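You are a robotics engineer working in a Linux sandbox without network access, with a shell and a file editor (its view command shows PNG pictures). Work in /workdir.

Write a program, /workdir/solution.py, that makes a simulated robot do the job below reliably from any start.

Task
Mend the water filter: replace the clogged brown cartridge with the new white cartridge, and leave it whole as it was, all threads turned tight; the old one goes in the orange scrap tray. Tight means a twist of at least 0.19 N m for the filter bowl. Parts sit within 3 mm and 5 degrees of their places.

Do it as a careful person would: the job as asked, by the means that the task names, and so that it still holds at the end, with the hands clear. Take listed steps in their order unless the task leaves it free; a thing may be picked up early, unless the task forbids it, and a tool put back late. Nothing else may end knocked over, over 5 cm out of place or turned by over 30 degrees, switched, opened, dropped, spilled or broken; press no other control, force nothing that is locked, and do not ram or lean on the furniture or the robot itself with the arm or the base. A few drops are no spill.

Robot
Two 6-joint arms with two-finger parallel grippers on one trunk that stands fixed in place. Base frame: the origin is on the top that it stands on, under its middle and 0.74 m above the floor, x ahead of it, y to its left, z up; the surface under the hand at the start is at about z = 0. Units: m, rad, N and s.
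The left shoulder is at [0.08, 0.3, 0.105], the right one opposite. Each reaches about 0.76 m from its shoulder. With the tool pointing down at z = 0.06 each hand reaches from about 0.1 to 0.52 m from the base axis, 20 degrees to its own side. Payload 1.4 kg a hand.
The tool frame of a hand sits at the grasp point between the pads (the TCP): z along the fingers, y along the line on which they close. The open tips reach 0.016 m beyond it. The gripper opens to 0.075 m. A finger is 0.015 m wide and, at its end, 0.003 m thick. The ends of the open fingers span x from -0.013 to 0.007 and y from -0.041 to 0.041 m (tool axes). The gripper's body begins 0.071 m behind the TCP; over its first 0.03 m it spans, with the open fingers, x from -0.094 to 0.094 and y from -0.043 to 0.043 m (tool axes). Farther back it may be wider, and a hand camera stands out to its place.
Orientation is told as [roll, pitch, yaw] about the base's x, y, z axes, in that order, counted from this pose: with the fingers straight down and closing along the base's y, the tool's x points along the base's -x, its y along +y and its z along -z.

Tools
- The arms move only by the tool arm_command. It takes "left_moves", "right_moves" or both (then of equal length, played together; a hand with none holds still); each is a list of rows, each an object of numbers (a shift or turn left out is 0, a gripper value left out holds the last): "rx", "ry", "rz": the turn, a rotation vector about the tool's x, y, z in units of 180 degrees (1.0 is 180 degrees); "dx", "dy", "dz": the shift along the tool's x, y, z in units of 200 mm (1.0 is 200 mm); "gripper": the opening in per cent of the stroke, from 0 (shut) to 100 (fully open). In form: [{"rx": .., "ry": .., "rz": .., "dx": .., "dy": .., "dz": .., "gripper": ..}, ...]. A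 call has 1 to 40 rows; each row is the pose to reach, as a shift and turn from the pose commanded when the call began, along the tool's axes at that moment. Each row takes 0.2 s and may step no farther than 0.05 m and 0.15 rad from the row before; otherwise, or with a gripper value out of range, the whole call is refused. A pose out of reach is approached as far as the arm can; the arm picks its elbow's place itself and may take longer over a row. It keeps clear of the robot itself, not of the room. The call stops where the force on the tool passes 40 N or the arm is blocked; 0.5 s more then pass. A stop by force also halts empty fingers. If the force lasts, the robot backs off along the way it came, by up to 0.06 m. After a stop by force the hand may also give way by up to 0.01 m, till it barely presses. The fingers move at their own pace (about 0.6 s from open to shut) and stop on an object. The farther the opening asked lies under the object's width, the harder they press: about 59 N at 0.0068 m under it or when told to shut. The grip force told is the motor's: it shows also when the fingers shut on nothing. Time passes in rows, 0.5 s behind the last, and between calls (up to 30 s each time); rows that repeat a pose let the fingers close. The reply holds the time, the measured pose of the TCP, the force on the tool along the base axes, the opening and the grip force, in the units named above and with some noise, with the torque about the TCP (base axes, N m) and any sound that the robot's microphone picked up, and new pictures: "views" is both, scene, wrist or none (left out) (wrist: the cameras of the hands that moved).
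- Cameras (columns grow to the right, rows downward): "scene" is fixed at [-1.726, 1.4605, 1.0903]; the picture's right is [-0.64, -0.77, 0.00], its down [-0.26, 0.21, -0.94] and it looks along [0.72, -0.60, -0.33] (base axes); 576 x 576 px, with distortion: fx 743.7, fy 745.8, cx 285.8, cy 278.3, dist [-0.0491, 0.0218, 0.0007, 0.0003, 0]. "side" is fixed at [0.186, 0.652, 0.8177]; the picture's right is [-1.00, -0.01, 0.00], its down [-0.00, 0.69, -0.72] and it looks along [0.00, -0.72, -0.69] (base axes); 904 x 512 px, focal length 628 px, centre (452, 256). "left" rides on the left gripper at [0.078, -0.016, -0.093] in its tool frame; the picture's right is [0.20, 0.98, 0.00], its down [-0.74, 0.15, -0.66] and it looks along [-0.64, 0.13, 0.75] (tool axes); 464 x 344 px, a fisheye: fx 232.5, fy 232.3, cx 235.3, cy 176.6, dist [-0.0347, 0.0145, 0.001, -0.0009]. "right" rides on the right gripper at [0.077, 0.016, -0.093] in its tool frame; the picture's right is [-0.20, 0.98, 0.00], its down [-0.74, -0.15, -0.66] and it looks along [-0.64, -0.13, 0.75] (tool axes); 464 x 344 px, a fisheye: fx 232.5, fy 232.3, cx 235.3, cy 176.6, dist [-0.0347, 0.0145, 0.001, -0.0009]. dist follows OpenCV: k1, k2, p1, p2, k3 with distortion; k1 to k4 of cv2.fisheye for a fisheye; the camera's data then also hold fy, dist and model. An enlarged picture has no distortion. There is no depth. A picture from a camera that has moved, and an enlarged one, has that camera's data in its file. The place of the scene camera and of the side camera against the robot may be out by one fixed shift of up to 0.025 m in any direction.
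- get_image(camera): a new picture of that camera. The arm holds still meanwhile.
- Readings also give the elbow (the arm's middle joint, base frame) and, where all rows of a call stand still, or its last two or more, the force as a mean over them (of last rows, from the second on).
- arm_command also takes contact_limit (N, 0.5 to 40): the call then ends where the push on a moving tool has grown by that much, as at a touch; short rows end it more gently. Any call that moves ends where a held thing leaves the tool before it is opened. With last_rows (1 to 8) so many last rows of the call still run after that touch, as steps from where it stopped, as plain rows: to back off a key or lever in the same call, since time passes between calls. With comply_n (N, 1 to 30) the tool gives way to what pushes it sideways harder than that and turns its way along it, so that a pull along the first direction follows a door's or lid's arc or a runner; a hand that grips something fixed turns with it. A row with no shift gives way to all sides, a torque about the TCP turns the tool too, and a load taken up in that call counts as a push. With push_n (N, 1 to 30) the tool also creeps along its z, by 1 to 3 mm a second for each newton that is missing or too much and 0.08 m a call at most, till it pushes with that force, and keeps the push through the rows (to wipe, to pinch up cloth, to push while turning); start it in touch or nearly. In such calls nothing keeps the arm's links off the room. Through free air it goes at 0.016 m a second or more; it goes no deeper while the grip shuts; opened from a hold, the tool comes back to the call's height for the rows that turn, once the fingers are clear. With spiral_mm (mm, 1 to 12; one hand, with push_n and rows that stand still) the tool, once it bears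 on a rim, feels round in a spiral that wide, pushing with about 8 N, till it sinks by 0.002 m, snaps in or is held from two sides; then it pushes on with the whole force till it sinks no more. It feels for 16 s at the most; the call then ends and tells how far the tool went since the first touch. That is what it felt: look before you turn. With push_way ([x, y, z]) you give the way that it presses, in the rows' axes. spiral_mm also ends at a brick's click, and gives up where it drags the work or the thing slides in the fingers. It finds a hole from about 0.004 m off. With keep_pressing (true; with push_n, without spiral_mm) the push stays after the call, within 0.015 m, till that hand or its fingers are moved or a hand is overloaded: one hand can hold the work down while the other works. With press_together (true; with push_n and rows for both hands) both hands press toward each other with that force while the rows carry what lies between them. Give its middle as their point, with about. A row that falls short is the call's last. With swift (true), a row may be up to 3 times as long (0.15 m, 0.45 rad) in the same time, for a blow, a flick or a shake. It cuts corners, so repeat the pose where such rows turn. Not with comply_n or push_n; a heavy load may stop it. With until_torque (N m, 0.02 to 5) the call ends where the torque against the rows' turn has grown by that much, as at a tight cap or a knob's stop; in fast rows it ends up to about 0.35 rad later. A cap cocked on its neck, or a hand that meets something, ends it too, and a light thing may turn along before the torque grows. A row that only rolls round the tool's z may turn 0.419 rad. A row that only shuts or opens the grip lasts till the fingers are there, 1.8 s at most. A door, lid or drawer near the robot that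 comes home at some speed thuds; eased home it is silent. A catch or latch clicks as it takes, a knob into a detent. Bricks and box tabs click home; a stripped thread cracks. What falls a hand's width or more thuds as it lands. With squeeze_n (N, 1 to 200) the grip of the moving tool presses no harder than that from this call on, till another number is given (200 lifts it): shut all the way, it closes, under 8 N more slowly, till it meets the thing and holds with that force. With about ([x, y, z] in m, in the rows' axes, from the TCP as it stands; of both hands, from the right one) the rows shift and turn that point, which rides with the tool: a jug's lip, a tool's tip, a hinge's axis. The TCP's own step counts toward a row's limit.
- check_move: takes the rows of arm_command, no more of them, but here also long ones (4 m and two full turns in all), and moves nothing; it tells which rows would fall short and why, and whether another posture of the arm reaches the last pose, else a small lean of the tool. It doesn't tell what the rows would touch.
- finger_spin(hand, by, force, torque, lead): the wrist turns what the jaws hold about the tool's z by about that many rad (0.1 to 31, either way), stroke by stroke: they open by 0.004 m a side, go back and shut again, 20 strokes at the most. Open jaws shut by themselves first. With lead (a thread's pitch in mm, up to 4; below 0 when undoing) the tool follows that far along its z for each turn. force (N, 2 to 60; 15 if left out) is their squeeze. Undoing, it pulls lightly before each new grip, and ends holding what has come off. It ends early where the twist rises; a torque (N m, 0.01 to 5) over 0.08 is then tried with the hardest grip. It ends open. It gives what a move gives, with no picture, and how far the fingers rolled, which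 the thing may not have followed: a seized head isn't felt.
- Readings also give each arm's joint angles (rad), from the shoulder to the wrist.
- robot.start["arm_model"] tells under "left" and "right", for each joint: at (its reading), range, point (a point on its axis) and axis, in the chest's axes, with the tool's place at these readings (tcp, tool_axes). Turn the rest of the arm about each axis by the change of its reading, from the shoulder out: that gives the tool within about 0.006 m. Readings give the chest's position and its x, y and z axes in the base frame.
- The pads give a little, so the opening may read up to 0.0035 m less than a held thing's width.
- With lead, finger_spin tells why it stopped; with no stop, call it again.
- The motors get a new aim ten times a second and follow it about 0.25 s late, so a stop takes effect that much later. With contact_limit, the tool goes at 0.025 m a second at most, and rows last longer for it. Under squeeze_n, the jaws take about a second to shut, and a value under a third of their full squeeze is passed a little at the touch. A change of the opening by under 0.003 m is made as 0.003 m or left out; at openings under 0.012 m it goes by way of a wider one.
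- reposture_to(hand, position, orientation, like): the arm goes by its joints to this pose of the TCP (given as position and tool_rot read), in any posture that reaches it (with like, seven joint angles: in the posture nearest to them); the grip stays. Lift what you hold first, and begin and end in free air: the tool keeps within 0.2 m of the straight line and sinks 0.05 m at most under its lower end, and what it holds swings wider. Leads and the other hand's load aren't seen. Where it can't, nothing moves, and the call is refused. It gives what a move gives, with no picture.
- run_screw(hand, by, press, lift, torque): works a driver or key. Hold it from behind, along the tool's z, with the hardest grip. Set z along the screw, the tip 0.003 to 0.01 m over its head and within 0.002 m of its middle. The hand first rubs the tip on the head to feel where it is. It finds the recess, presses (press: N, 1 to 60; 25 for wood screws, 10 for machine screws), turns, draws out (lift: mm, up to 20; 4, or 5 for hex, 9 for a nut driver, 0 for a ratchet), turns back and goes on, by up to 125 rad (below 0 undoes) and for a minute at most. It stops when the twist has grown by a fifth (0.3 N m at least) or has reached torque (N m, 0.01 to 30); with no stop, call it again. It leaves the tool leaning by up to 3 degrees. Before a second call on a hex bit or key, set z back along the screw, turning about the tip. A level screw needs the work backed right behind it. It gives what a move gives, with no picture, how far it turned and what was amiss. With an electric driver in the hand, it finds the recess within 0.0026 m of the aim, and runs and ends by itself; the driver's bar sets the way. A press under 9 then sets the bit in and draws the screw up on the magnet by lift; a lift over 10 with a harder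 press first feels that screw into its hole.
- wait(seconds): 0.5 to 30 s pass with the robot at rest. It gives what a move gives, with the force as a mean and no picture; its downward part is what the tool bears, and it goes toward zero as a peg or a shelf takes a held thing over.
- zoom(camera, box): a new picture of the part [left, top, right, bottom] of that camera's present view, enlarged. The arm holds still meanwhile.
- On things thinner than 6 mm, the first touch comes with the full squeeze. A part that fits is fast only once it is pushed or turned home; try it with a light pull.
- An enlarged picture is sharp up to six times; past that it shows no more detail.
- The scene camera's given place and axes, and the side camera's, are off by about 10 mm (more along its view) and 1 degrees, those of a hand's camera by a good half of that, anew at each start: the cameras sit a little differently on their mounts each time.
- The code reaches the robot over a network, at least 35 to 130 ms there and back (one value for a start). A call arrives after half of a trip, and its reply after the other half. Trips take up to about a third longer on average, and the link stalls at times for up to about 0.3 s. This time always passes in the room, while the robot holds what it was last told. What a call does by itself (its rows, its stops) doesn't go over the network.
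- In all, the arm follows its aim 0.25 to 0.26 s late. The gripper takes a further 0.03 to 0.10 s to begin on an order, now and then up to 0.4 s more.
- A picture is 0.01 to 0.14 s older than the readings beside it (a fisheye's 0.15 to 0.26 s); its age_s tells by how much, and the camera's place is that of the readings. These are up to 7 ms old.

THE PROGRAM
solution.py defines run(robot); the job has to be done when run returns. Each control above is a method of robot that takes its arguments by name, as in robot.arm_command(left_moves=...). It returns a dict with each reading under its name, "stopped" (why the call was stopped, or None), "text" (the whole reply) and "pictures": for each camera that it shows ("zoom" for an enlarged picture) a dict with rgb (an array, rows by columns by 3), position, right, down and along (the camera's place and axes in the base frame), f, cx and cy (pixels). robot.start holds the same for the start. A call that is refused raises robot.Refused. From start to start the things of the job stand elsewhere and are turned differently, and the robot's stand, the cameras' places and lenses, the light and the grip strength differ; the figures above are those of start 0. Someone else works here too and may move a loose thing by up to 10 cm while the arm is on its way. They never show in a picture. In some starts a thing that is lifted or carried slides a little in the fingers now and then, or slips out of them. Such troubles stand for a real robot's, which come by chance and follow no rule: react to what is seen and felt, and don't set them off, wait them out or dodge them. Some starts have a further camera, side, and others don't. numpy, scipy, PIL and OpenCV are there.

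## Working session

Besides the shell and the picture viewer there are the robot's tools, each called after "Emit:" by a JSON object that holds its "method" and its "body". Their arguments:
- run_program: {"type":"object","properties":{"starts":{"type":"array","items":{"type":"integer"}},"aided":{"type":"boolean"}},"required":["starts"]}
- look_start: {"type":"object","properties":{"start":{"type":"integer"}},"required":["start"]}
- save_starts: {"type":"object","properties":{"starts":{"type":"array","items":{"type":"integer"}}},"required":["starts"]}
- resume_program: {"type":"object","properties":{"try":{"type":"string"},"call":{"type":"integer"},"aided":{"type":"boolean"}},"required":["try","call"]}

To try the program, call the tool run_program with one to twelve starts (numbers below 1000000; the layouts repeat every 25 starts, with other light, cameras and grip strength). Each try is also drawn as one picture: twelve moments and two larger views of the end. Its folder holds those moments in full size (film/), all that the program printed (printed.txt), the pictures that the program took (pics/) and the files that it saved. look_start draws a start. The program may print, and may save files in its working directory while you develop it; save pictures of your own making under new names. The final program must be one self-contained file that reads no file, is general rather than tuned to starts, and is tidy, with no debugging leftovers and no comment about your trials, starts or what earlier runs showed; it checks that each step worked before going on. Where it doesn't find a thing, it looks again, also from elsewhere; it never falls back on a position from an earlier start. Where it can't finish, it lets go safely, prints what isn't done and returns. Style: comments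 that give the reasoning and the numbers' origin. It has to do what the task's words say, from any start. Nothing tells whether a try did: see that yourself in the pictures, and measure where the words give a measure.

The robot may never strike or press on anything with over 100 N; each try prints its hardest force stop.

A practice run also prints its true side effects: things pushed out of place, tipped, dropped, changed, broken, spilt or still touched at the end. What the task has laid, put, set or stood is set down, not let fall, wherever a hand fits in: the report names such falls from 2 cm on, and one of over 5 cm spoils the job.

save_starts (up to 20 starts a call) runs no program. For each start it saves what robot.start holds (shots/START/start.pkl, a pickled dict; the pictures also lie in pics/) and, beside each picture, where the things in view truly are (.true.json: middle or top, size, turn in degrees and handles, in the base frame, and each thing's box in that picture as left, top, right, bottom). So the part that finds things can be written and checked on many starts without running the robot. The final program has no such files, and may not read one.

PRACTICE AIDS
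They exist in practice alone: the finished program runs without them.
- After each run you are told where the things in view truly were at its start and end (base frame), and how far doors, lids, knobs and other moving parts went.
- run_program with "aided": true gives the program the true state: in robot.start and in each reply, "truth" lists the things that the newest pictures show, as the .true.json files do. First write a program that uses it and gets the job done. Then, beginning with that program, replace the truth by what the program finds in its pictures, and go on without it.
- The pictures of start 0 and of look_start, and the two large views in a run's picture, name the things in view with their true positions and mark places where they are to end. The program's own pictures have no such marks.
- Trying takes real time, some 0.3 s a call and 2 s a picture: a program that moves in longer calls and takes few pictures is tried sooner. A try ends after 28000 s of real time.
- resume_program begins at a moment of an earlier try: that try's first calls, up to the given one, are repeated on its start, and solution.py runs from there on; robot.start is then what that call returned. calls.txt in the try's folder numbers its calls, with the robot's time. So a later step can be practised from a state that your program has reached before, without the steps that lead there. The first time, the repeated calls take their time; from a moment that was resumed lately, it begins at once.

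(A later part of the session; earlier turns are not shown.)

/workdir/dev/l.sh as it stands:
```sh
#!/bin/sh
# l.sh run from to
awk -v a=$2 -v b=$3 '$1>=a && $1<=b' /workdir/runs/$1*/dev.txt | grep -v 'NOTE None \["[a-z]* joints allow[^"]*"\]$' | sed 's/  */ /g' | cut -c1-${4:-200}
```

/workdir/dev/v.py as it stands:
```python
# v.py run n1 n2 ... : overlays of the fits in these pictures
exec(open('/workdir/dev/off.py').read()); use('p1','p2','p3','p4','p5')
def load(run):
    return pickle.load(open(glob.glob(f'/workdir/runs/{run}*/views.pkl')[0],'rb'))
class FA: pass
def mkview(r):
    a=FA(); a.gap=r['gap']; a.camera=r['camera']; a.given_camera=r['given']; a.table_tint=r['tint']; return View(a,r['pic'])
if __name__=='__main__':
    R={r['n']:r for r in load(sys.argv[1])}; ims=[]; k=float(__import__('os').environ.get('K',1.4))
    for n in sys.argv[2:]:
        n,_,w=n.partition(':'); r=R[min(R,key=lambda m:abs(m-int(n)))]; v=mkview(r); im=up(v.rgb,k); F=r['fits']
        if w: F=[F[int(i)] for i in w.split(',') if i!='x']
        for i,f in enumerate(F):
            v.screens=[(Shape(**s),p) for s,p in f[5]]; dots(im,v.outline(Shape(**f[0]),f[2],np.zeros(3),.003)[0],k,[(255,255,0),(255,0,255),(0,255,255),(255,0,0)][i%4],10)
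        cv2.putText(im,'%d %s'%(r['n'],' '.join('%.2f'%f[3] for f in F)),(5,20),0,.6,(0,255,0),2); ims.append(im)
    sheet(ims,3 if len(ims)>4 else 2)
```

View /workdir/pics/m.png

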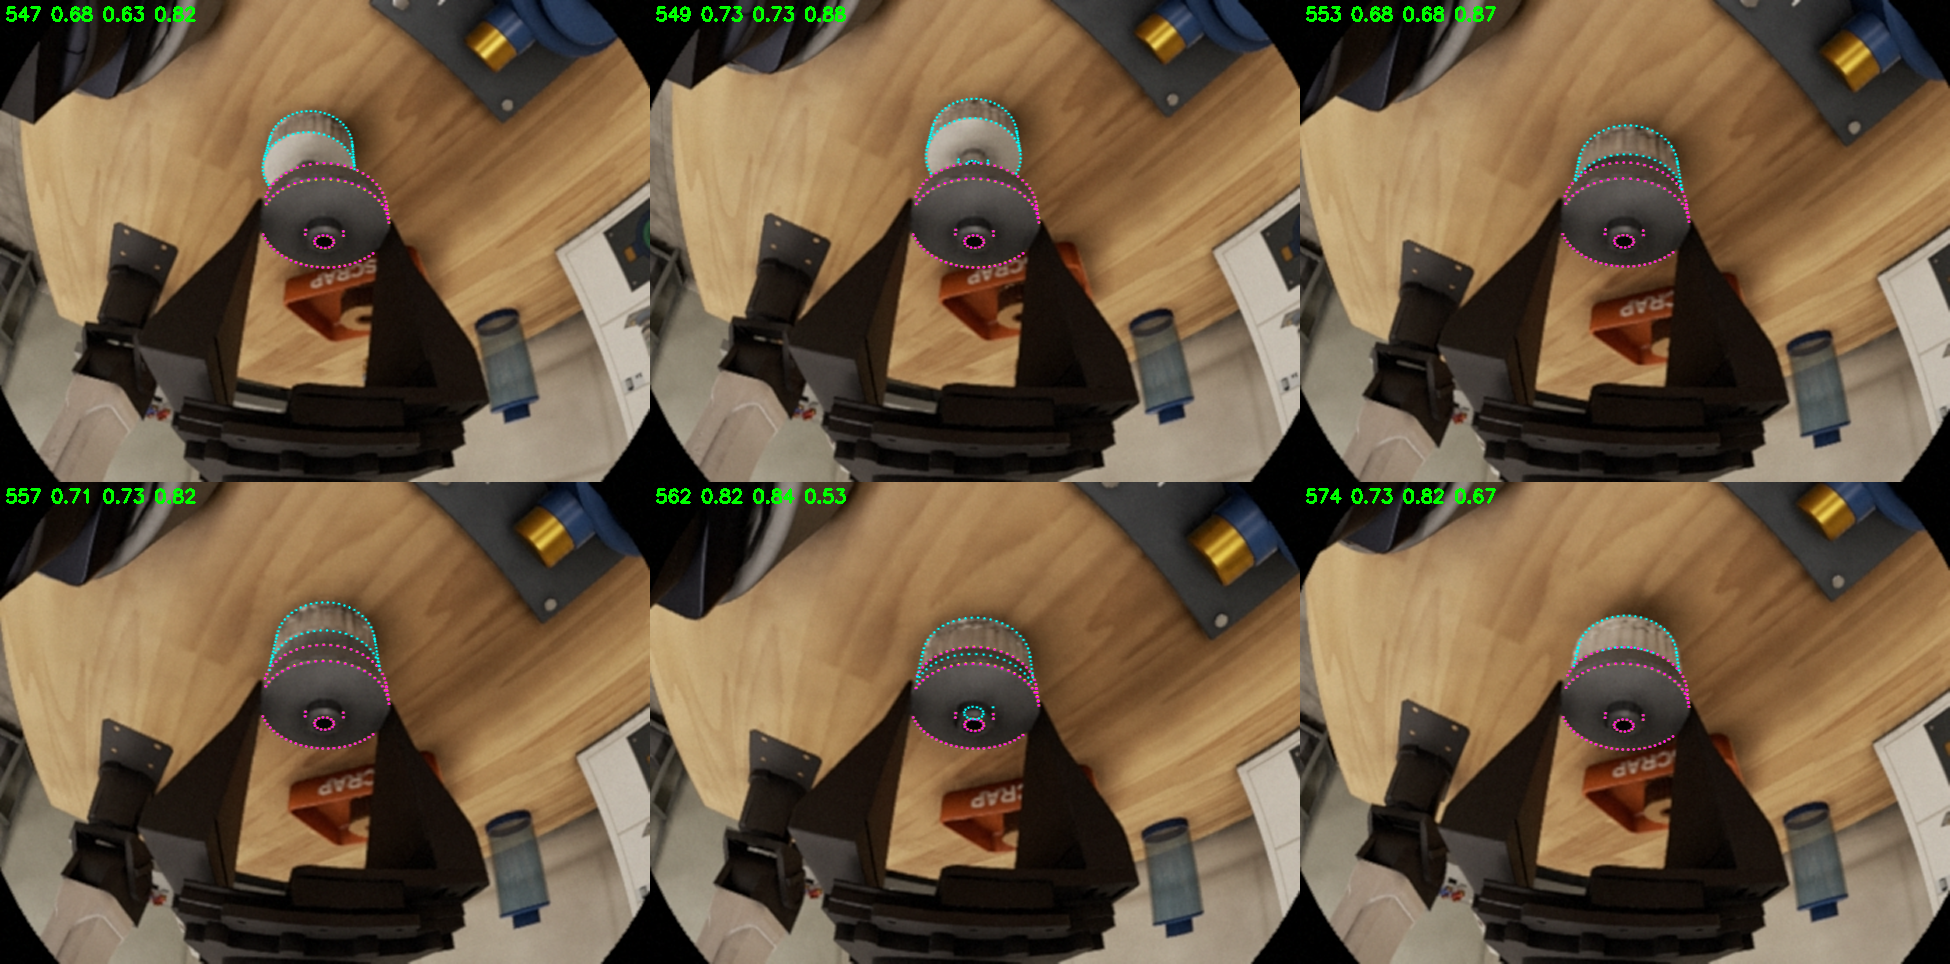

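```bash
cd /workdir && python3 dev/v.py 022_start6 45 && cp pics/m.png pics/a.png; K=1.4 python3 dev/v.py 022_start4 45 53 360 372 380 400; dev/l.sh 022_start4 340 426 | grep -v "LOOK" | cut -c1-150 | awk 'NR%1==0' | grep -v "measure_load" | head -150
```

```text
 340 390.5 . l n2 p [167.9 122.3 194.9] aim-p [2.0 -0.4 1.2] [0.2 -0.8 0.8] F [-1.1 0.9 -4. ] T [-50.0 30.0 -20.0] gap 33.5
 341 391.5 . l n2 p [167.6 122.6 192.1] aim-p [2.7 -0.8 -3.0] [0.3 -0.7 0.8] F [-1.3 0.7 8.2] T [90.0 300.0 -100.0] gap 33.5
 341 391.5 < lifts True
 342 392.3 . l n1 p [168.3 123.1 193.0] aim-p [-0.7 -0.5 -0.9] [0.4 0.0 -0.3] F [-1.1 -1.3 -1.4] T [-10.0 -40.0 30.0] gap 33.5
 343 393.4 . l n1 g72 {'squeeze_n': 200} p [168.0 122.8 193.3] aim-p [-0.4 -0.2 -1.2] [0.4 0.2 -0.1] F [ 1. -1.1 -0.3] T [-80.0 20.0 60.0] gap 53.4
 344 395.4 . l n6 p [174.0 123.3 193.2] aim-p [-3.1 -1.1 -0.9] [0.1 0.4 -1.2] F [-2. 0.2 -2.3] T [-30.0 -20.0 50.0] gap 53.4
 345 395.4 fit 0.57 L0.55 at [176.3 115.8 2.5] moved [-4.0 0.3 -0.1] lean [-3.0 0.9] <- follow
 346 396.8 . l n3 p [164.8 123.8 190.2] aim-p [-3.5 -0.3 -1.4] [0.2 1.2 0.1] F [ 1.5 -0.6 2.5] T [0.0 -80.0 -10.0] gap 53.4
 347 396.8 fit 0.58 L0.59 at [175.5 114.5 3.4] moved [-0.8 -1.3 0.8] lean [-3.1 1.0] <- follow
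 348 398.6 . l n1 g0 {'squeeze_n': 30} p [163.2 123.1 190.4] aim-p [-1.9 0.4 -1.6] [0.3 0.7 0.1] F [ 1.8 -0.7 2. ] T [-50.0 -40.0 -20.0] gap 33.5
 349 400.8 . l n7 p [159.7 120.9 189.4] aim-p [-1.2 -1.9 -0.4] [-0.5 0.8 1.3] F [0.2 4. 3. ] T [160.0 190.0 -70.0] gap 33.5
 349 400.8 > lifts left 
 350 401.9 . l n2 p [159.3 120.3 193.9] aim-p [-1.1 -1.2 2.1] [-0.4 0.4 0.3] F [ 1.2 1.5 -4.3] T [-20.0 -60.0 -30.0] gap 33.1
 351 402.9 . l n2 p [159.3 121.1 190.9] aim-p [-0.8 -2.1 -1.9] [-0.4 0.6 0.0] F [0.5 0.3 5.5] T [140.0 140.0 -20.0] gap 33.5
 351 402.9 < lifts True
 351 402.9 > withdraw left
 352 403.7 . l n1 p [160.4 121.8 191.3] aim-p [-1.1 -0.7 -0.4] [0.1 0.1 -0.3] F [-1.4 -0.2 -2.8] T [-30.0 -30.0 -10.0] gap 33.1
 353 405.3 . l n1 g100 {'squeeze_n': 200} p [160.1 122.1 191.6] aim-p [-0.8 -1.0 -0.7] [0.2 0.1 -0.2] F [-0.5 -1.4 1.4] T [20.0 -10.0 20.0] gap 74.9
 354 407.4 . l n7 p [130.5 143.9 237.1] aim-p [0.1 2.0 -1.1] [0.0 0.0 0.7] F [ 1. 0.7 -1.8] T [-50.0 20.0 -60.0] gap 74.9
 354 407.4 STEP ['bas+bro+low+res+upp+car+str+bow', 'whi'] [None, None]
 354 407.4 > take filter bow right h0.070/t37 1.3280
 356 412.7 . l n22 p [207.7 513.5 325.3] aim-p [1.4 -0.5 4.7] [0.4 -0.2 -0.5] F [ 0.8 -0.5 -2. ] T [-50.0 30.0 60.0] gap 74.9
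 357 413.5 . r n1 g100 {'squeeze_n': 200} p [208.7 -511.7 329.8] aim-p [0.4 -1.3 0.2] [-0.1 0.0 0.1] F [ 1.4 -0.3 -0.1] T [0.0 -10.0 0.0] gap 74.9
 359 420.9 . r n33 p [149.1 51.4 198.1] aim-p [-1.0 4.2 0.9] [0.3 -0.3 0.4] F [-0.1 1.7 1.3] T [-40.0 10.0 -40.0] gap 74.9
 360 420.9 fit 0.65 L1.10 at [157.7 136.0 4.1] moved [-6.0 17.5 4.1] lean [1.6 -1.0] <- find
 360 420.9 > close_in right filter 0.0997
 361 422.6 . r n4 p [144.5 70.3 202.7] aim-p [-0.8 4.5 1.1] [0.5 0.5 0.1] F [-0.8 -2.5 -0.8] T [-80.0 -50.0 -50.0] gap 74.9
 362 422.6 fit 0.70 L1.00 at [156.4 136.8 4.6] moved [-1.3 0.8 0.5] lean [1.8 -1.1] <- follow
 363 424.8 . r n7 p [152.6 100.5 165.2] aim-p [-0.8 3.0 -2.8] [0.5 0.3 -0.1] F [0.1 0.4 1.7] T [-90.0 -30.0 40.0] gap 74.9
 364 424.8 fit 0.71 L0.96 at [159.3 135.8 4.2] moved [2.9 -0.9 -0.4] lean [1.9 -1.1] <- follow
 365 426.6 . r n5 p [159.8 116.4 138.3] aim-p [-0.7 2.8 -1.4] [0.5 0.3 0.1] F [-0.4 -0.1 1.3] T [-60.0 -10.0 0.0] gap 74.9
 366 426.6 fit 0.72 L1.08 at [160.5 135.0 4.9] moved [1.2 -0.8 0.7] lean [1.8 -1.4] <- follow
 367 428.1 . r n3 p [161.4 127.5 123.7] aim-p [-0.2 2.6 -0.9] [0.4 0.1 0.9] F [0.1 1.1 1.6] T [-40.0 -10.0 -50.0] gap 74.9
 368 428.1 fit 0.74 L1.00 at [160.0 135.4 5.1] moved [-0.5 0.3 0.3] lean [1.6 -1.3] <- follow
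 369 429.5 . r n1 g0 {'squeeze_n': 30} p [161.1 128.2 122.9] aim-p [0.1 1.9 -0.1] [0.3 0.1 0.4] F [1.6 2.7 4.5] T [-250.0 50.0 0.0] gap 66.3
 370 429.5 fit 0.71 L0.93 at [159.9 134.6 5.1] moved [-0.1 -0.8 -0.1] lean [1.4 -1.3] <- follow
 371 432.1 . r n9 p [163.6 126.3 151.1] aim-p [-1.2 -0.1 2.5] [0.3 0.0 0.6] F [ 0.1 0.3 -3.7] T [80.0 -40.0 -80.0] gap 66.3
 372 432.1 > parting filter 
 372 432.1 fit 0.51 L0.70 at [160.5 134.2 6.9] moved [0.5 -0.4 1.8] lean [2.3 -0.8] <- evidence
 372 432.1 fit 0.60 L0.64 at [163.6 131.6 73.8] moved [0.6 0.5 0.1] lean [1.5 -0.7] <- evidence
 372 432.1 fit 0.79 L0.35 at [160.5 134.4 6.8] moved [0.6 -0.2 1.7] lean [1.5 -1.1] <- evidence
 372 432.1 < parting bowl
 372 432.1 > centre right filter 0.0705 0.0015
 373 433.5 . r n2 p [162.6 126.5 151.7] aim-p [-0.7 2.5 3.8] [1.1 -0.2 0.1] F [ 1.7 3. -1.2] T [20.0 -50.0 -10.0] gap 66.3
 374 433.5 fit 0.79 L0.35 at [159.7 134.7 7.3] moved [-0.2 0.1 2.2] lean [1.5 -1.1] <- follow
 375 434.9 . r n2 p [159.9 127.5 155.2] aim-p [-0.4 1.3 4.0] [0.8 0.4 -0.1] F [ 0.5 1.2 -3.3] T [30.0 -30.0 40.0] gap 66.3
 376 434.9 fit 0.74 L0.34 at [158.0 134.6 7.9] moved [-1.7 -0.1 0.6] lean [1.6 -1.0] <- follow
 376 434.9 > centre right filter 0.0980 0.0015
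 377 436.6 . r n4 p [161.0 125.2 184.5] aim-p [-0.6 0.7 -1.3] [-0.2 0.7 -0.1] F [-0.8 -4. -4.3] T [70.0 -60.0 -50.0] gap 66.3
 378 436.6 fit 0.80 L0.42 at [159.3 134.1 7.3] moved [1.4 -0.4 -0.6] lean [1.3 -1.0] <- follow
 379 437.9 . r n2 p [160.6 125.7 181.7] aim-p [2.1 2.7 -1.1] [0.4 -0.6 -0.1] F [ 0.7 0.4 -0.2] T [-30.0 60.0 -20.0] gap 66.3
 380 437.9 fit 0.71 L0.44 at [159.0 133.9 5.5] moved [-0.3 -0.2 -1.7] lean [1.2 -0.9] <- follow
 381 439.2 . r n2 p [160.0 125.5 180.1] aim-p [2.6 3.6 2.3] [0.9 -1.1 0.1] F [ 0.4 0.8 -1. ] T [-30.0 20.0 40.0] gap 66.3
 382 439.2 fit 0.70 L0.44 at [158.9 134.5 7.3] moved [-0.1 0.5 1.8] lean [1.2 -1.1] <- follow
 383 440.5 . r n2 p [160.6 126.6 181.2] aim-p [2.4 4.0 5.3] [1.5 -0.8 0.4] F [-0.4 0.1 -3.3] T [-30.0 60.0 -10.0] gap 66.3
 384 440.5 fit 0.73 L0.44 at [159.3 134.6 8.1] moved [0.4 0.2 0.8] lean [1.1 -1.2] <- follow
 385 441.8 . r n2 p [162.3 126.3 183.2] aim-p [-0.1 4.5 5.7] [1.6 -0.1 0.8] F [ 0.9 3.6 -0.5] T [-70.0 0.0 -70.0] gap 66.3
 386 441.8 fit 0.73 L0.42 at [160.2 134.0 8.6] moved [0.9 -0.7 0.5] lean [1.1 -1.1] <- follow
 386 441.8 > centre right filter 0.1255 0.0015
 387 443.5 . r n4 p [163.2 125.5 213.3] aim-p [-0.8 0.9 -0.6] [0.1 0.2 0.6] F [-1.2 -4. -4.9] T [30.0 -60.0 -40.0] gap 66.3
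 388 443.5 fit 0.65 L0.37 at [159.7 133.8 7.5] moved [-0.5 -0.2 -1.1] lean [0.8 -0.9] <- follow
 389 444.8 . r n2 p [160.7 125.0 208.7] aim-p [0.1 -0.2 -0.6] [-0.3 -0.1 -0.7] F [0.8 1.6 0.9] T [10.0 -10.0 40.0] gap 66.3
 390 444.8 fit 0.71 L0.37 at [158.7 134.6 7.4] moved [-1.0 0.9 -0.2] lean [0.7 -1.1] <- follow
 391 446.1 . r n2 p [158.9 125.3 208.4] aim-p [0.8 2.9 3.0] [1.1 -0.4 -0.5] F [ 0.5 0. -1.8] T [30.0 30.0 50.0] gap 66.3
 392 446.1 fit 0.73 L0.35 at [158.6 135.3 7.4] moved [-0.1 0.7 0.1] lean [0.7 -1.4] <- follow
 393 447.4 . r n2 p [159.0 124.5 208.5] aim-p [0.4 4.5 4.7] [1.6 -0.6 0.1] F [ 0.4 0.5 -2.4] T [-40.0 10.0 30.0] gap 66.3
 394 447.4 fit 0.71 L0.37 at [158.8 135.5 7.6] moved [0.2 0.2 0.2] lean [0.5 -1.6] <- follow
 395 448.7 . r n2 p [158.5 125.6 209.2] aim-p [0.2 4.5 5.6] [1.5 -0.5 0.5] F [2. 4.9 0.9] T [-70.0 10.0 -30.0] gap 66.3
 396 448.7 fit 0.72 L0.37 at [158.6 136.4 7.9] moved [-0.2 0.9 0.2] lean [0.5 -1.7] <- follow
 396 448.7 > centre right filter 0.1530 0.0015
 397 450.4 . r n4 p [158.9 125.3 237.8] aim-p [-0.9 1.6 1.2] [0.3 0.2 0.1] F [-2.2 -4.6 -4.7] T [70.0 -80.0 0.0] gap 66.3
 398 450.4 fit 0.66 L0.21 at [158.8 135.3 5.2] moved [0.2 -1.1 -2.7] lean [0.6 -1.0] <- follow
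 399 451.9 . r n2 p [157.7 125.4 234.8] aim-p [1.8 1.1 1.0] [-0.1 -0.5 0.2] F [ 0.1 -3.2 -4.2] T [90.0 50.0 20.0] gap 66.3
 400 451.9 fit 0.63 L0.27 at [159.6 136.4 4.7] moved [0.8 1.0 -0.6] lean [0.6 -0.9] <- follow
 401 453.2 . r n2 p [161.7 128.2 234.1] aim-p [1.7 1.0 0.9] [0.2 -0.4 0.0] F [-1.8 -5.5 -5.3] T [70.0 -10.0 -30.0] gap 66.3
 402 453.2 fit 0.70 L0.25 at [161.2 136.5 5.4] moved [1.6 0.2 0.8] lean [0.8 -1.1] <- follow
 403 454.9 . r n4 p [163.4 125.4 259.5] aim-p [1.2 0.6 0.6] [-0.1 -0.3 0.2] F [-1.1 -4.7 -5.2] T [70.0 40.0 -30.0] gap 66.3
 403 454.9 STEP ['bas+bro+low+res+upp+car+str', 'whi'] [None, 'bow']
 403 454.9 > set_aside right
 405 462.5 . r n32 p [482.7 -122.2 121.1] aim-p [2.9 2.1 0.8] [0.3 -0.8 0.7] F [-0.3 0.2 0.7] T [-20.0 60.0 -40.0] gap 66.3
 407 463.9 . r n3 p [482.4 -120.3 109.6] aim-p [4.7 3.0 2.1] [0.6 -1.2 0.8] F [1. 0.5 0.5] T [0.0 60.0 -30.0] gap 66.3
 407 463.9 > lower right 0.0550
 408 464.8 . r n1 p [483.9 -119.7 108.5] aim-p [3.2 2.4 0.7] [0.4 -1.1 0.6] F [-0.9 0.8 1.8] T [0.0 40.0 -20.0] gap 66.3
 409 465.6 . r n1 p [483.0 -120.3 105.5] aim-p [4.1 3.0 1.2] [0.5 -1.2 0.6] F [0.9 0.2 0.6] T [10.0 70.0 -40.0] gap 66.3
 410 466.4 . r n1 p [482.3 -120.1 102.6] aim-p [4.8 2.8 1.6] [0.5 -1.2 0.5] F [ 0.2 0.8 -0.1] T [-50.0 50.0 -80.0] gap 66.3
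 411 467.2 . r n1 p [481.8 -120.7 99.4] aim-p [5.3 3.4 2.3] [0.5 -1.2 0.6] F [ 1.1 0.6 -0.2] T [-30.0 60.0 -50.0] gap 66.3
 412 468.1 . r n1 p [482.3 -120.7 98.0] aim-p [4.8 3.4 1.2] [0.4 -1.1 0.5] F [-0.1 0.6 0.7] T [-50.0 80.0 -10.0] gap 66.3
 413 468.9 . r n1 p [482.5 -120.5 95.7] aim-p [4.6 3.2 1.0] [0.4 -1.1 0.5] F [0.7 0.6 0.4] T [0.0 50.0 -70.0] gap 66.3
 414 469.7 . r n1 p [482.7 -120.4 93.1] aim-p [4.4 3.1 1.1] [0.4 -1.1 0.5] F [-0.1 0. 0.8] T [0.0 70.0 -50.0] gap 66.3
 415 470.5 . r n1 p [483.3 -120.5 91.5] aim-p [3.8 3.2 0.2] [0.4 -1.1 0.5] F [-0.5 0.1 1.1] T [-50.0 40.0 -20.0] gap 66.3
 416 471.4 . r n1 p [482.9 -120.1 88.9] aim-p [4.2 2.8 0.3] [0.4 -1.1 0.5] F [0. 0.1 0.5] T [-60.0 80.0 -40.0] gap 66.3
 417 472.2 . r n1 p [481.8 -119.3 86.4] aim-p [5.3 2.0 0.3] [0.4 -1.1 0.4] F [-0.7 0.6 0.3] T [10.0 70.0 -60.0] gap 66.3
 418 473.0 . r n1 p [482.7 -120.0 84.1] aim-p [4.4 2.7 0.1] [0.4 -1.1 0.5] F [-0.5 0.8 0.2] T [-40.0 70.0 -30.0] gap 66.3
 419 473.8 . r n1 p [481.8 -120.0 81.6] aim-p [5.3 2.7 0.1] [0.4 -1.1 0.5] F [-0.1 -1.4 1.6] T [-20.0 70.0 -50.0] gap 66.3
 420 474.6 . r n1 p [481.7 -120.9 79.2] aim-p [5.4 3.6 -0.0] [0.4 -1.1 0.6] F [-0.3 0.9 4.8] T [-280.0 180.0 -120.0] gap 66.3
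 421 475.5 . r n1 p [482.2 -120.3 78.5] aim-p [4.9 3.0 -1.8] [0.3 -0.9 0.6] F [0.6 0.8 5. ] T [-150.0 110.0 -70.0] gap 66.3
 422 476.3 . r n1 p [482.6 -120.4 78.2] aim-p [4.5 3.1 -4.0] [0.3 -0.7 0.6] F [-2.8 -0.1 11. ] T [-300.0 150.0 -180.0] gap 66.3
 422 476.3 < lower 0.0314
 422 476.3 > withdraw right
 423 477.1 . r n1 p [482.8 -120.5 79.2] aim-p [-0.2 0.1 -1.0] [-0.0 0.1 0.1] F [-1.3 -0.9 2.3] T [-60.0 30.0 -10.0] gap 66.3
 424 478.1 . r n1 g100 {'squeeze_n': 200} p [482.7 -120.5 79.2] aim-p [-0.1 0.1 -1.0] [-0.0 0.1 0.1] F [0.9 0.1 1.5] T [0.0 0.0 20.0] gap 74.9
 425 481.2 . r n12 p [426.2 -148.3 155.2] aim-p [-1.2 0.0 0.8] [0.2 0.3 0.8] F [-1.4 0.1 -2.8] T [-30.0 -10.0 -20.0] gap 74.9
 426 481.2 fit 0.64 L0.66 at [487.4 -113.4 -1.4] moved [0.1 2.8 -1.4] lean [2.3 -0.5] <- find
 426 481.2 STEP ['bas+bro+low+res+upp+car+str', 'whi', 'bow'] [None, None]
 426 481.2 > take filter res+upp+car+str right h0.016/t30 1.3346
```

View /workdir/pics/m.png

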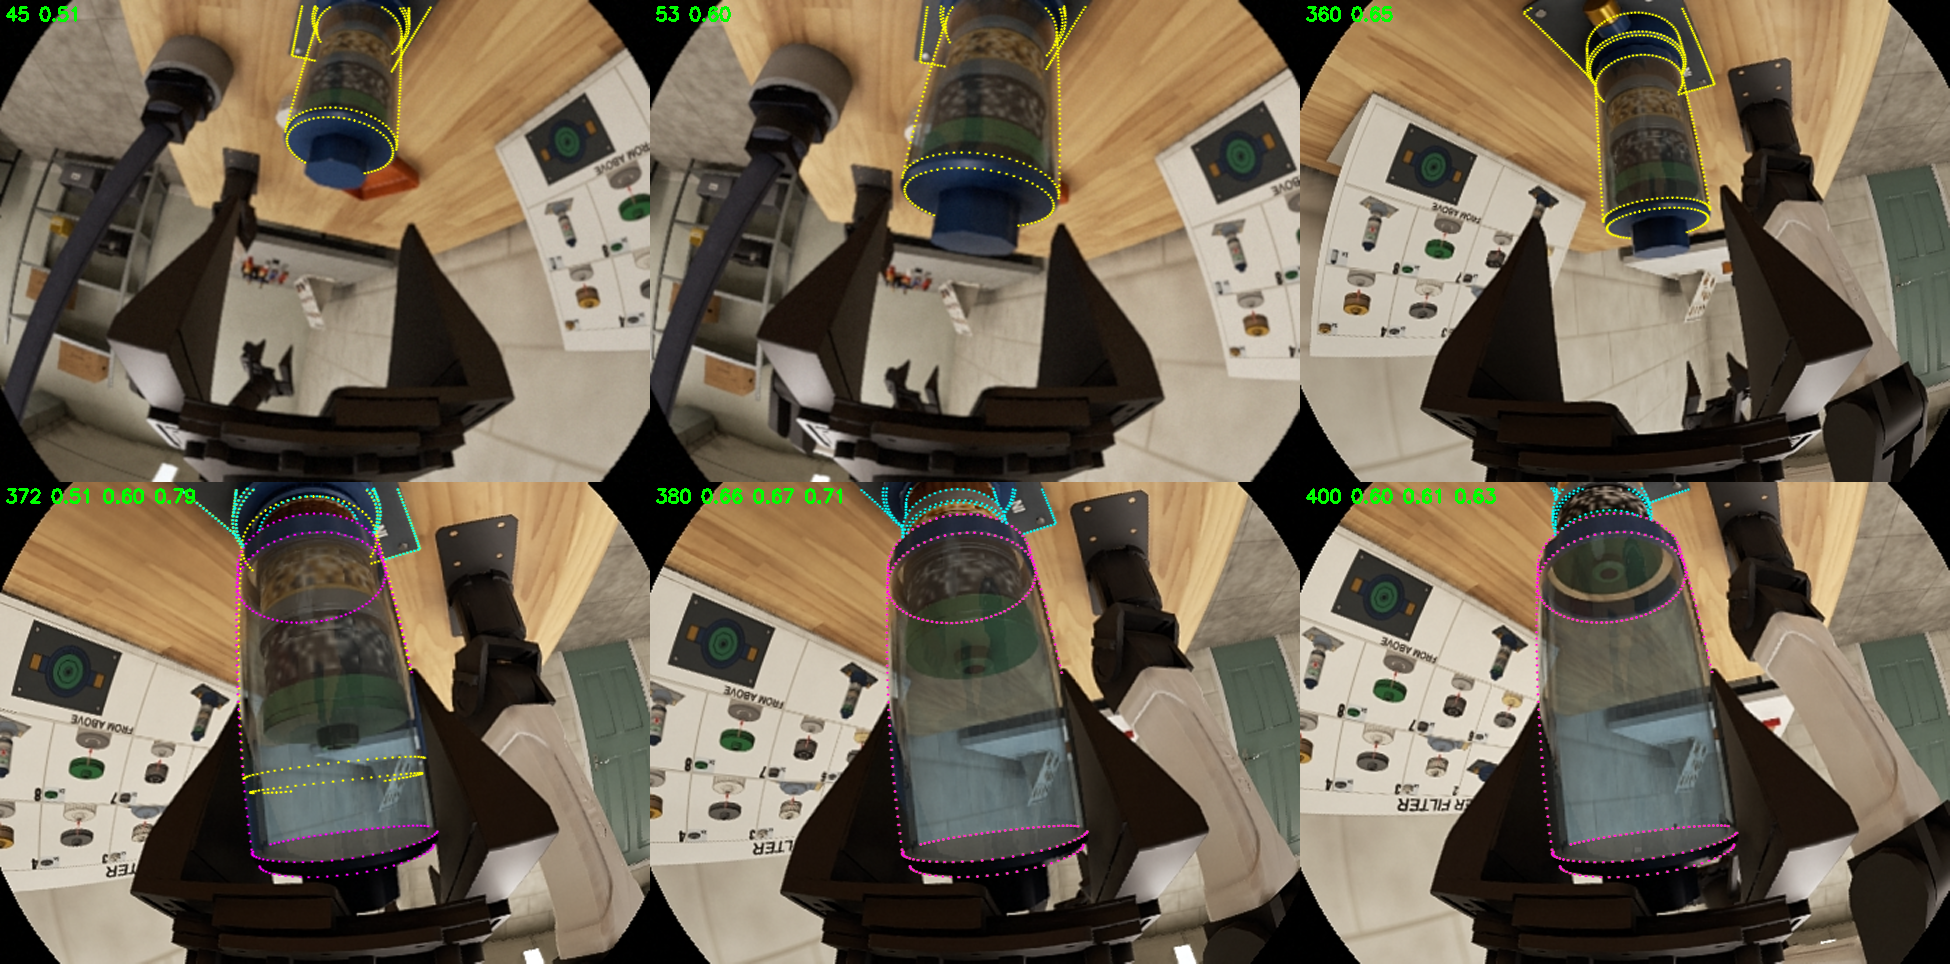

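```bash
cd /workdir && dev/l.sh 022_start4 473 542 | grep -v "LOOK" | grep -v "measure_load" | cut -c1-140 ; dev/l.sh 022_start4 41 354 | grep -o "bowl([^)]*)\|< lifts.*" | uniq | tr '\n' ' '; python3 dev/v.py 022_start4 494 499 504 514 524 531
```

```text
 473 531.7 fit 0.77 L0.63 at [438.2 -310.7 0.6] moved [0.1 0.8 0.6] lean [0.6 -0.9] <- find
 473 531.7 STEP ['bas+bro+low', 'whi', 'bow', 'res+upp+car+str'] [None, None]
 473 531.7 > take filter bro+low left h0.033/t10 -1.0220
 475 536.0 . r n16 p [210.1 -515.0 331.8] aim-p [-1.0 2.0 -1.8] [0.5 0.1 -0.5] F [ 0.3 0.2 -2. ] T [-50.0 -40.0 10.0] gap 74.9
 476 536.8 . l n1 g100 {'squeeze_n': 200} p [208.7 514.2 326.6] aim-p [0.4 -1.2 3.4] [0.1 0.0 -0.3] F [-0.4 -0.6 -0.1] T [-70.0 40.0 60.0] g
 478 542.3 . l n23 p [160.9 137.5 126.6] aim-p [-1.9 0.7 -0.5] [0.5 0.1 -0.3] F [0.6 0. 1.3] T [-40.0 30.0 20.0] gap 74.9
 479 542.3 fit 0.61 L1.20 at [166.3 118.8 0.8] moved [3.5 -13.0 0.8] lean [-2.7 0.8] <- find
 479 542.3 > close_in left filter 0.0416
 480 543.8 . l n3 p [156.7 125.2 125.8] aim-p [0.3 -1.2 0.9] [-0.2 -0.6 0.6] F [ 0.4 1.6 -1. ] T [-10.0 40.0 -20.0] gap 74.9
 481 543.8 fit 0.60 L1.18 at [168.5 117.6 1.5] moved [2.1 -1.2 0.7] lean [-3.0 0.8] <- follow
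 482 545.5 . l n4 p [161.7 121.9 105.8] aim-p [0.5 -0.7 -0.7] [-0.1 -0.6 0.5] F [0.3 0.6 1.7] T [0.0 30.0 -20.0] gap 74.9
 483 545.5 fit 0.60 L1.16 at [168.5 118.3 1.3] moved [0.1 0.7 -0.1] lean [-3.0 1.0] <- follow
 484 547.2 . l n4 p [164.7 121.3 85.9] aim-p [-0.7 -2.6 -0.9] [-0.3 0.1 -0.4] F [0.1 0. 1.4] T [40.0 -30.0 60.0] gap 74.9
 485 547.2 fit 0.66 L1.13 at [167.5 119.1 1.0] moved [-1.0 0.8 -0.3] lean [-2.7 1.0] <- follow
 486 548.5 . l n2 p [163.8 120.4 85.3] aim-p [-2.3 -2.6 0.3] [-0.5 0.4 0.4] F [-0.9 2.1 -1.3] T [10.0 -50.0 0.0] gap 74.9
 487 548.5 fit 0.64 L1.12 at [165.6 118.9 1.1] moved [-1.9 -0.2 0.2] lean [-2.5 0.8] <- follow
 488 549.8 . l n2 p [161.9 120.9 86.7] aim-p [-3.7 -0.8 0.4] [-0.2 0.6 0.6] F [-0.5 0.2 -1.7] T [-20.0 -50.0 -40.0] gap 74.9
 489 549.8 fit 0.63 L1.13 at [165.3 119.2 1.0] moved [-0.2 0.3 -0.2] lean [-2.4 0.7] <- follow
 490 551.8 . l n1 g0 {'squeeze_n': 30} p [161.5 120.9 87.3] aim-p [-3.3 -0.8 -0.2] [-0.2 0.4 0.2] F [ 1.6 -1.4 0.3] T [20.0 -40.0 10.0] gap 
 491 551.8 fit 0.64 L1.10 at [165.8 119.2 1.4] moved [0.5 -0.0 0.4] lean [-2.4 1.0] <- follow
 492 554.6 . l n9 p [159.7 122.4 117.9] aim-p [-2.8 -0.8 0.3] [-0.0 0.3 0.4] F [-1.1 0.7 -3.5] T [0.0 -30.0 10.0] gap 53.4
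 493 554.6 > parting filter 
 493 554.6 fit 0.48 L1.18 at [166.5 118.9 2.1] moved [0.7 -0.2 0.7] lean [-2.6 1.2] <- evidence
 493 554.6 fit 0.77 L0.33 at [161.9 121.4 73.2] moved [-0.4 -0.4 -0.6] lean [-1.8 1.0] <- evidence
 493 554.6 fit 0.59 L0.79 at [166.4 119.0 2.3] moved [0.6 -0.2 0.9] lean [-2.3 1.0] <- evidence
 493 554.6 fit 0.75 L0.24 at [161.3 121.6 97.9] moved [0.1 -0.6 -0.9] lean [-2.1 1.1] <- evidence
 493 554.6 fit 0.56 L0.99 at [166.3 119.0 2.4] moved [0.4 -0.2 1.0] lean [-2.4 0.8] <- evidence
 493 554.6 < parting brown cartridge
 494 556.3 . l n3 p [157.3 124.7 132.1] aim-p [-1.3 -1.7 0.7] [0.1 0.2 0.4] F [ 1.1 0.4 -1.3] T [-40.0 -30.0 -40.0] gap 53.4
 494 556.3 STEP ['bas', 'whi', 'bow', 'res+upp+car+str'] ['bro+low', None]
 494 556.3 > pull_apart left
 496 560.4 . l n16 p [162.9 29.8 345.2] aim-p [-3.2 -0.9 4.1] [-0.8 -0.2 -0.4] F [-0.3 -1.5 2.5] T [70.0 20.0 60.0] gap 53.4
 498 561.4 . r n1 g100 {'squeeze_n': 200} p [210.1 -514.2 332.2] aim-p [-1.0 1.2 -2.2] [0.5 0.1 -0.5] F [-0.4 -1.5 -0.7] T [-70.0 0.0 40.0] 
 500 567.4 . r n26 p [168.4 -89.1 334.0] aim-p [-4.6 0.7 -0.7] [0.0 -0.5 0.7] F [-0.1 0. 0.9] T [-10.0 90.0 -10.0] gap 74.9
 501 567.4 fit 0.70 L0.43 at [162.3 -11.7 330.5] moved [-1.3 3.8 -16.8] lean [0.3 57.3] <- pull_apart
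 501 567.4 fit 0.70 L0.43 at [162.3 -11.8 330.5] moved [-16.3 3.8 -16.8] lean [0.3 57.3] <- pull_apart
 501 567.4 fit 0.69 L0.43 at [162.3 -11.6 330.6] moved [-1.3 -11.0 -16.7] lean [0.3 57.3] <- pull_apart
 501 567.4 fit 0.63 L0.43 at [162.3 -11.3 330.7] moved [-1.3 4.2 -31.6] lean [-0.3 57.3] <- pull_apart
 501 567.4 fit 0.71 L0.43 at [162.3 -11.8 330.5] moved [13.7 3.8 -16.8] lean [0.2 57.3] <- pull_apart
 501 567.4 fit 0.66 L0.43 at [162.3 -11.7 330.6] moved [-1.3 18.9 -16.7] lean [-0.1 57.3] <- pull_apart
 501 567.4 fit 0.72 L0.43 at [162.3 -11.8 330.5] moved [-1.3 3.8 -1.9] lean [0.3 57.3] <- pull_apart
 501 567.4 > close_in right brown cartridge 0.0750
 502 569.1 . r n3 p [158.9 -85.4 315.0] aim-p [0.9 1.2 0.9] [0.6 -0.7 -0.9] F [0.4 0.2 2.5] T [-30.0 80.0 60.0] gap 74.9
 503 569.1 fit 0.73 L0.44 at [163.8 -11.1 331.8] moved [1.5 0.7 1.3] lean [0.5 57.3] <- follow
 504 570.7 . r n4 p [163.9 -59.6 322.9] aim-p [2.0 0.8 -2.0] [0.0 0.0 -0.6] F [ 0.1 -0.8 -3.1] T [30.0 -10.0 40.0] gap 74.9
 505 570.7 fit 0.69 L0.43 at [165.3 -10.9 332.7] moved [1.6 0.2 0.9] lean [0.7 57.3] <- follow
 506 572.6 . r n5 p [165.1 -29.8 325.9] aim-p [1.5 1.2 1.8] [0.4 -0.7 -0.3] F [-0.3 -1.6 -2.4] T [-10.0 40.0 0.0] gap 74.9
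 507 572.6 fit 0.67 L0.42 at [165.0 -12.3 335.7] moved [-0.4 -1.4 2.9] lean [0.8 57.2] <- follow
 508 573.8 . r n2 p [163.5 -30.9 333.1] aim-p [-1.9 0.2 0.1] [-0.0 -0.6 0.4] F [-1. 0.8 -2. ] T [50.0 50.0 0.0] gap 74.9
 509 573.8 fit 0.64 L0.43 at [163.4 -13.0 336.8] moved [-1.6 -0.7 1.2] lean [0.8 57.3] <- follow
 510 575.2 . r n3 p [161.9 -13.8 337.6] aim-p [0.6 2.1 -0.9] [-0.2 -0.2 -0.6] F [-0.9 -2. -2.6] T [50.0 -10.0 50.0] gap 74.9
 511 575.2 fit 0.68 L0.42 at [163.5 -12.5 337.3] moved [0.1 0.6 0.4] lean [0.8 57.3] <- follow
 512 576.4 . r n2 p [165.1 -11.6 337.4] aim-p [1.5 1.4 -1.8] [-0.1 -0.1 -0.7] F [ 0.5 -2.1 -2.1] T [20.0 -40.0 20.0] gap 74.9
 513 576.4 fit 0.68 L0.42 at [163.3 -12.7 337.3] moved [-0.2 -0.2 -0.0] lean [0.8 57.3] <- follow
 514 577.7 . r n2 p [163.7 -12.5 339.5] aim-p [1.3 1.1 -1.3] [0.3 0.1 -0.6] F [0.8 0.9 1.2] T [0.0 10.0 70.0] gap 74.9
 515 577.7 fit 0.67 L0.42 at [162.8 -12.7 337.2] moved [-0.5 -0.1 -0.0] lean [0.9 57.3] <- follow
 516 578.9 . r n2 p [162.2 -12.0 338.0] aim-p [1.1 0.7 -0.7] [0.4 0.1 -0.3] F [0.6 0.2 1.8] T [-50.0 10.0 10.0] gap 74.9
 517 578.9 fit 0.68 L0.42 at [162.9 -12.6 337.0] moved [0.1 0.1 -0.2] lean [0.9 57.3] <- follow
 518 580.6 . r n1 g0 {'squeeze_n': 200} p [161.1 -11.1 336.1] aim-p [2.2 -0.2 1.2] [0.5 -0.0 -0.4] F [2.5 0. 0.4] T [-50.0 -50.0 60.0] gap 5
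 519 581.4 . l n1 g0 {'squeeze_n': 200} p [162.9 30.0 345.0] aim-p [-3.2 -1.1 4.3] [-0.7 -0.3 -0.3] F [-2.2 -0.5 -0.9] T [40.0 20.0 90.0] ga
 520 581.4 fit 0.69 L0.37 at [162.6 -12.7 337.3] moved [-0.3 -0.1 0.4] lean [0.9 57.2] <- follow
 521 585.2 NOTE None ["left joints allow a turn about the tool's z of: [2.094, -1.745]", "right joints allow a turn about the tool's z of: [
 521 585.2 . l n15 p [161.0 58.5 349.4] aim-p [-1.2 0.4 0.2] [-0.3 -0.1 -0.4] F [-0.7 -1.6 2.9] T [20.0 10.0 30.0] gap 53.0
 521 585.2 . r n15 p [162.9 -42.4 338.7] aim-p [0.0 1.1 -2.5] [-0.3 0.8 0.6] F [-0.5 1.4 1.9] T [50.0 -60.0 -40.0] gap 50.7
 522 586.5 . l n1 g0 {'squeeze_n': 30} p [160.1 58.7 348.7] aim-p [-0.3 0.2 0.9] [-0.4 -0.1 -0.2] F [-0.2 -0.2 0.5] T [0.0 30.0 50.0] gap 53
 523 587.9 . r n1 g0 {'squeeze_n': 30} p [163.0 -42.8 337.8] aim-p [-0.1 1.5 -1.6] [-0.3 0.7 0.4] F [-0.9 0.5 1. ] T [30.0 -40.0 0.0] gap 50
 524 588.9 NOTE None ["left joints allow a turn about the tool's z of: [2.269, -1.571]", "right joints allow a turn about the tool's z of: [
 524 588.9 . l n2 p [164.6 86.8 349.7] aim-p [-4.7 2.1 0.1] [-0.0 -0.3 -1.4] F [-0.3 -0.8 2.1] T [30.0 20.0 60.0] gap 53.4
 524 588.9 . r n2 p [165.5 -71.2 333.7] aim-p [-3.0 -0.1 1.4] [0.1 -0.1 1.4] F [0.1 0.8 1.1] T [-20.0 20.0 -80.0] gap 50.7
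 526 588.9 STEP ['bas', 'whi', 'bow', 'res+upp+car+str'] ['low', 'bro']
 526 588.9 > scrap right 0.5638
 528 595.1 . l n25 p [211.6 514.8 332.1] aim-p [-2.5 -1.8 -2.1] [0.0 1.1 0.3] F [-0.5 -0.5 -4.3] T [-20.0 -80.0 -50.0] gap 53.4
 530 600.1 . r n20 p [286.7 -159.5 89.1] aim-p [-1.6 2.9 -1.4] [0.4 0.5 -0.3] F [-2.2 -0.9 -1.2] T [0.0 -30.0 50.0] gap 50.7
 531 600.1 fit 0.93 L0.29 at [274.3 -150.4 -6.7] moved [-13.9 5.3 -6.7] lean [0.4 -2.0] <- find
 532 601.6 . r n3 p [270.8 -154.5 81.7] aim-p [0.4 4.0 -1.0] [0.7 -0.3 -0.4] F [2.5 1.7 0.8] T [-50.0 10.0 0.0] gap 50.7
 533 603.2 . r n5 p [269.7 -152.0 46.6] aim-p [3.4 0.9 -3.6] [-0.2 -0.3 -0.2] F [-0.7 -1.5 1.2] T [30.0 50.0 40.0] gap 50.7
 533 603.2 > lower right 0.0300
 534 604.1 . r n1 p [270.2 -151.8 43.1] aim-p [2.9 0.7 -2.6] [-0.1 -0.4 -0.2] F [-0.5 -0.1 1. ] T [30.0 60.0 10.0] gap 50.7
 535 604.9 . r n1 p [270.1 -151.6 40.4] aim-p [3.0 0.5 -2.4] [-0.2 -0.3 -0.2] F [-0.1 -0.7 1. ] T [-30.0 40.0 60.0] gap 50.7
 536 605.7 . r n1 p [271.4 -151.5 37.8] aim-p [1.7 0.4 -2.3] [-0.2 -0.3 -0.1] F [-0.9 -0.3 0.5] T [50.0 40.0 40.0] gap 50.7
 537 606.8 . r n1 p [270.1 -152.1 35.9] aim-p [3.0 1.0 -2.9] [-0.2 -0.4 -0.1] F [-0.9 0. 1.2] T [20.0 70.0 30.0] gap 50.7
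 538 607.6 . r n1 p [270.6 -152.6 34.5] aim-p [2.5 1.5 -4.0] [-0.2 -0.4 0.1] F [0.1 0.4 8.8] T [-20.0 -40.0 10.0] gap 50.7
 539 608.4 . r n1 p [270.5 -152.6 34.0] aim-p [2.6 1.5 -6.0] [-0.1 -0.5 0.1] F [ 0.4 0.7 15.3] T [20.0 -100.0 40.0] gap 50.7
 539 608.4 < lower 0.0126
 539 608.4 > withdraw right 0.0660
 540 609.2 . r n1 p [270.7 -152.6 34.8] aim-p [-0.2 0.0 -0.8] [-0.1 0.1 -0.0] F [0.9 1.2 3.8] T [10.0 -20.0 10.0] gap 50.7
 541 610.7 . r n1 g88 {'squeeze_n': 200} p [270.6 -152.3 35.0] aim-p [-0.1 -0.3 -1.0] [-0.2 0.2 -0.0] F [ 0.7 -0.6 -0.4] T [10.0 -30.0 0.0] 
 542 612.9 . r n8 p [264.8 -159.5 93.8] aim-p [0.6 -0.1 0.6] [-0.1 -0.1 0.4] F [-0.1 0.3 -1.9] T [30.0 10.0 -30.0] gap 65.9
 542 612.9 STEP ['bas', 'whi', 'bow', 'res+upp+car+str'] ['low', None]
 542 612.9 > stack left white cartridge -1.1932
bowl(165 130 107 t0 y-90) bowl(165 130 107 t0 y-50) bowl(165 130 107 t0 y-51) bowl(165 130 107 t0 y-7) bowl(165 130 108 t0 y35) bowl(165 130 108 t0 y34) bowl(165 130 108 t0 y30) bowl(165 130 108 t0 y70) bowl(165 130 108 t0 y69) bowl(165 130 108 t0 y111) bowl(165 130 108 t0 y109) bowl(165 130 108 t0 y151) bowl(165 130 108 t0 y-168) bowl(165 130 109 t0 y-168) bowl(165 130 109 t0 y-124) bowl(165 130 109 t0 y-80) bowl(165 130 109 t0 y-36) bowl(165 130 109 t0 y4) bowl(165 130 110 t0 y48) bowl(165 130 110 t0 y49) bowl(165 130 110 t0 y91) bowl(165 130 110 t0 y133) bowl(165 130 110 t0 y175) bowl(165 130 111 t0 y-144) < lifts False bowl(165 130 111 t0 y-98) < lifts False bowl(165 130 111 t0 y-55) < lifts False bowl(165 130 111 t0 y-11) < lifts False bowl(165 130 112 t0 y33) < lifts False bowl(165 130 112 t0 y79) < lifts False bowl(165 130 112 t0 y125) < lifts False bowl(165 130 112 t0 y169) bowl(165 130 112 t0 y168) < lifts False bowl(165 130 113 t0 y-147) < lifts False bowl(165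 130 113 t0 y-104) bowl(165 130 113 t0 y-105) < lifts True bowl(165 130 113 t0 y-71) < lifts True 
```

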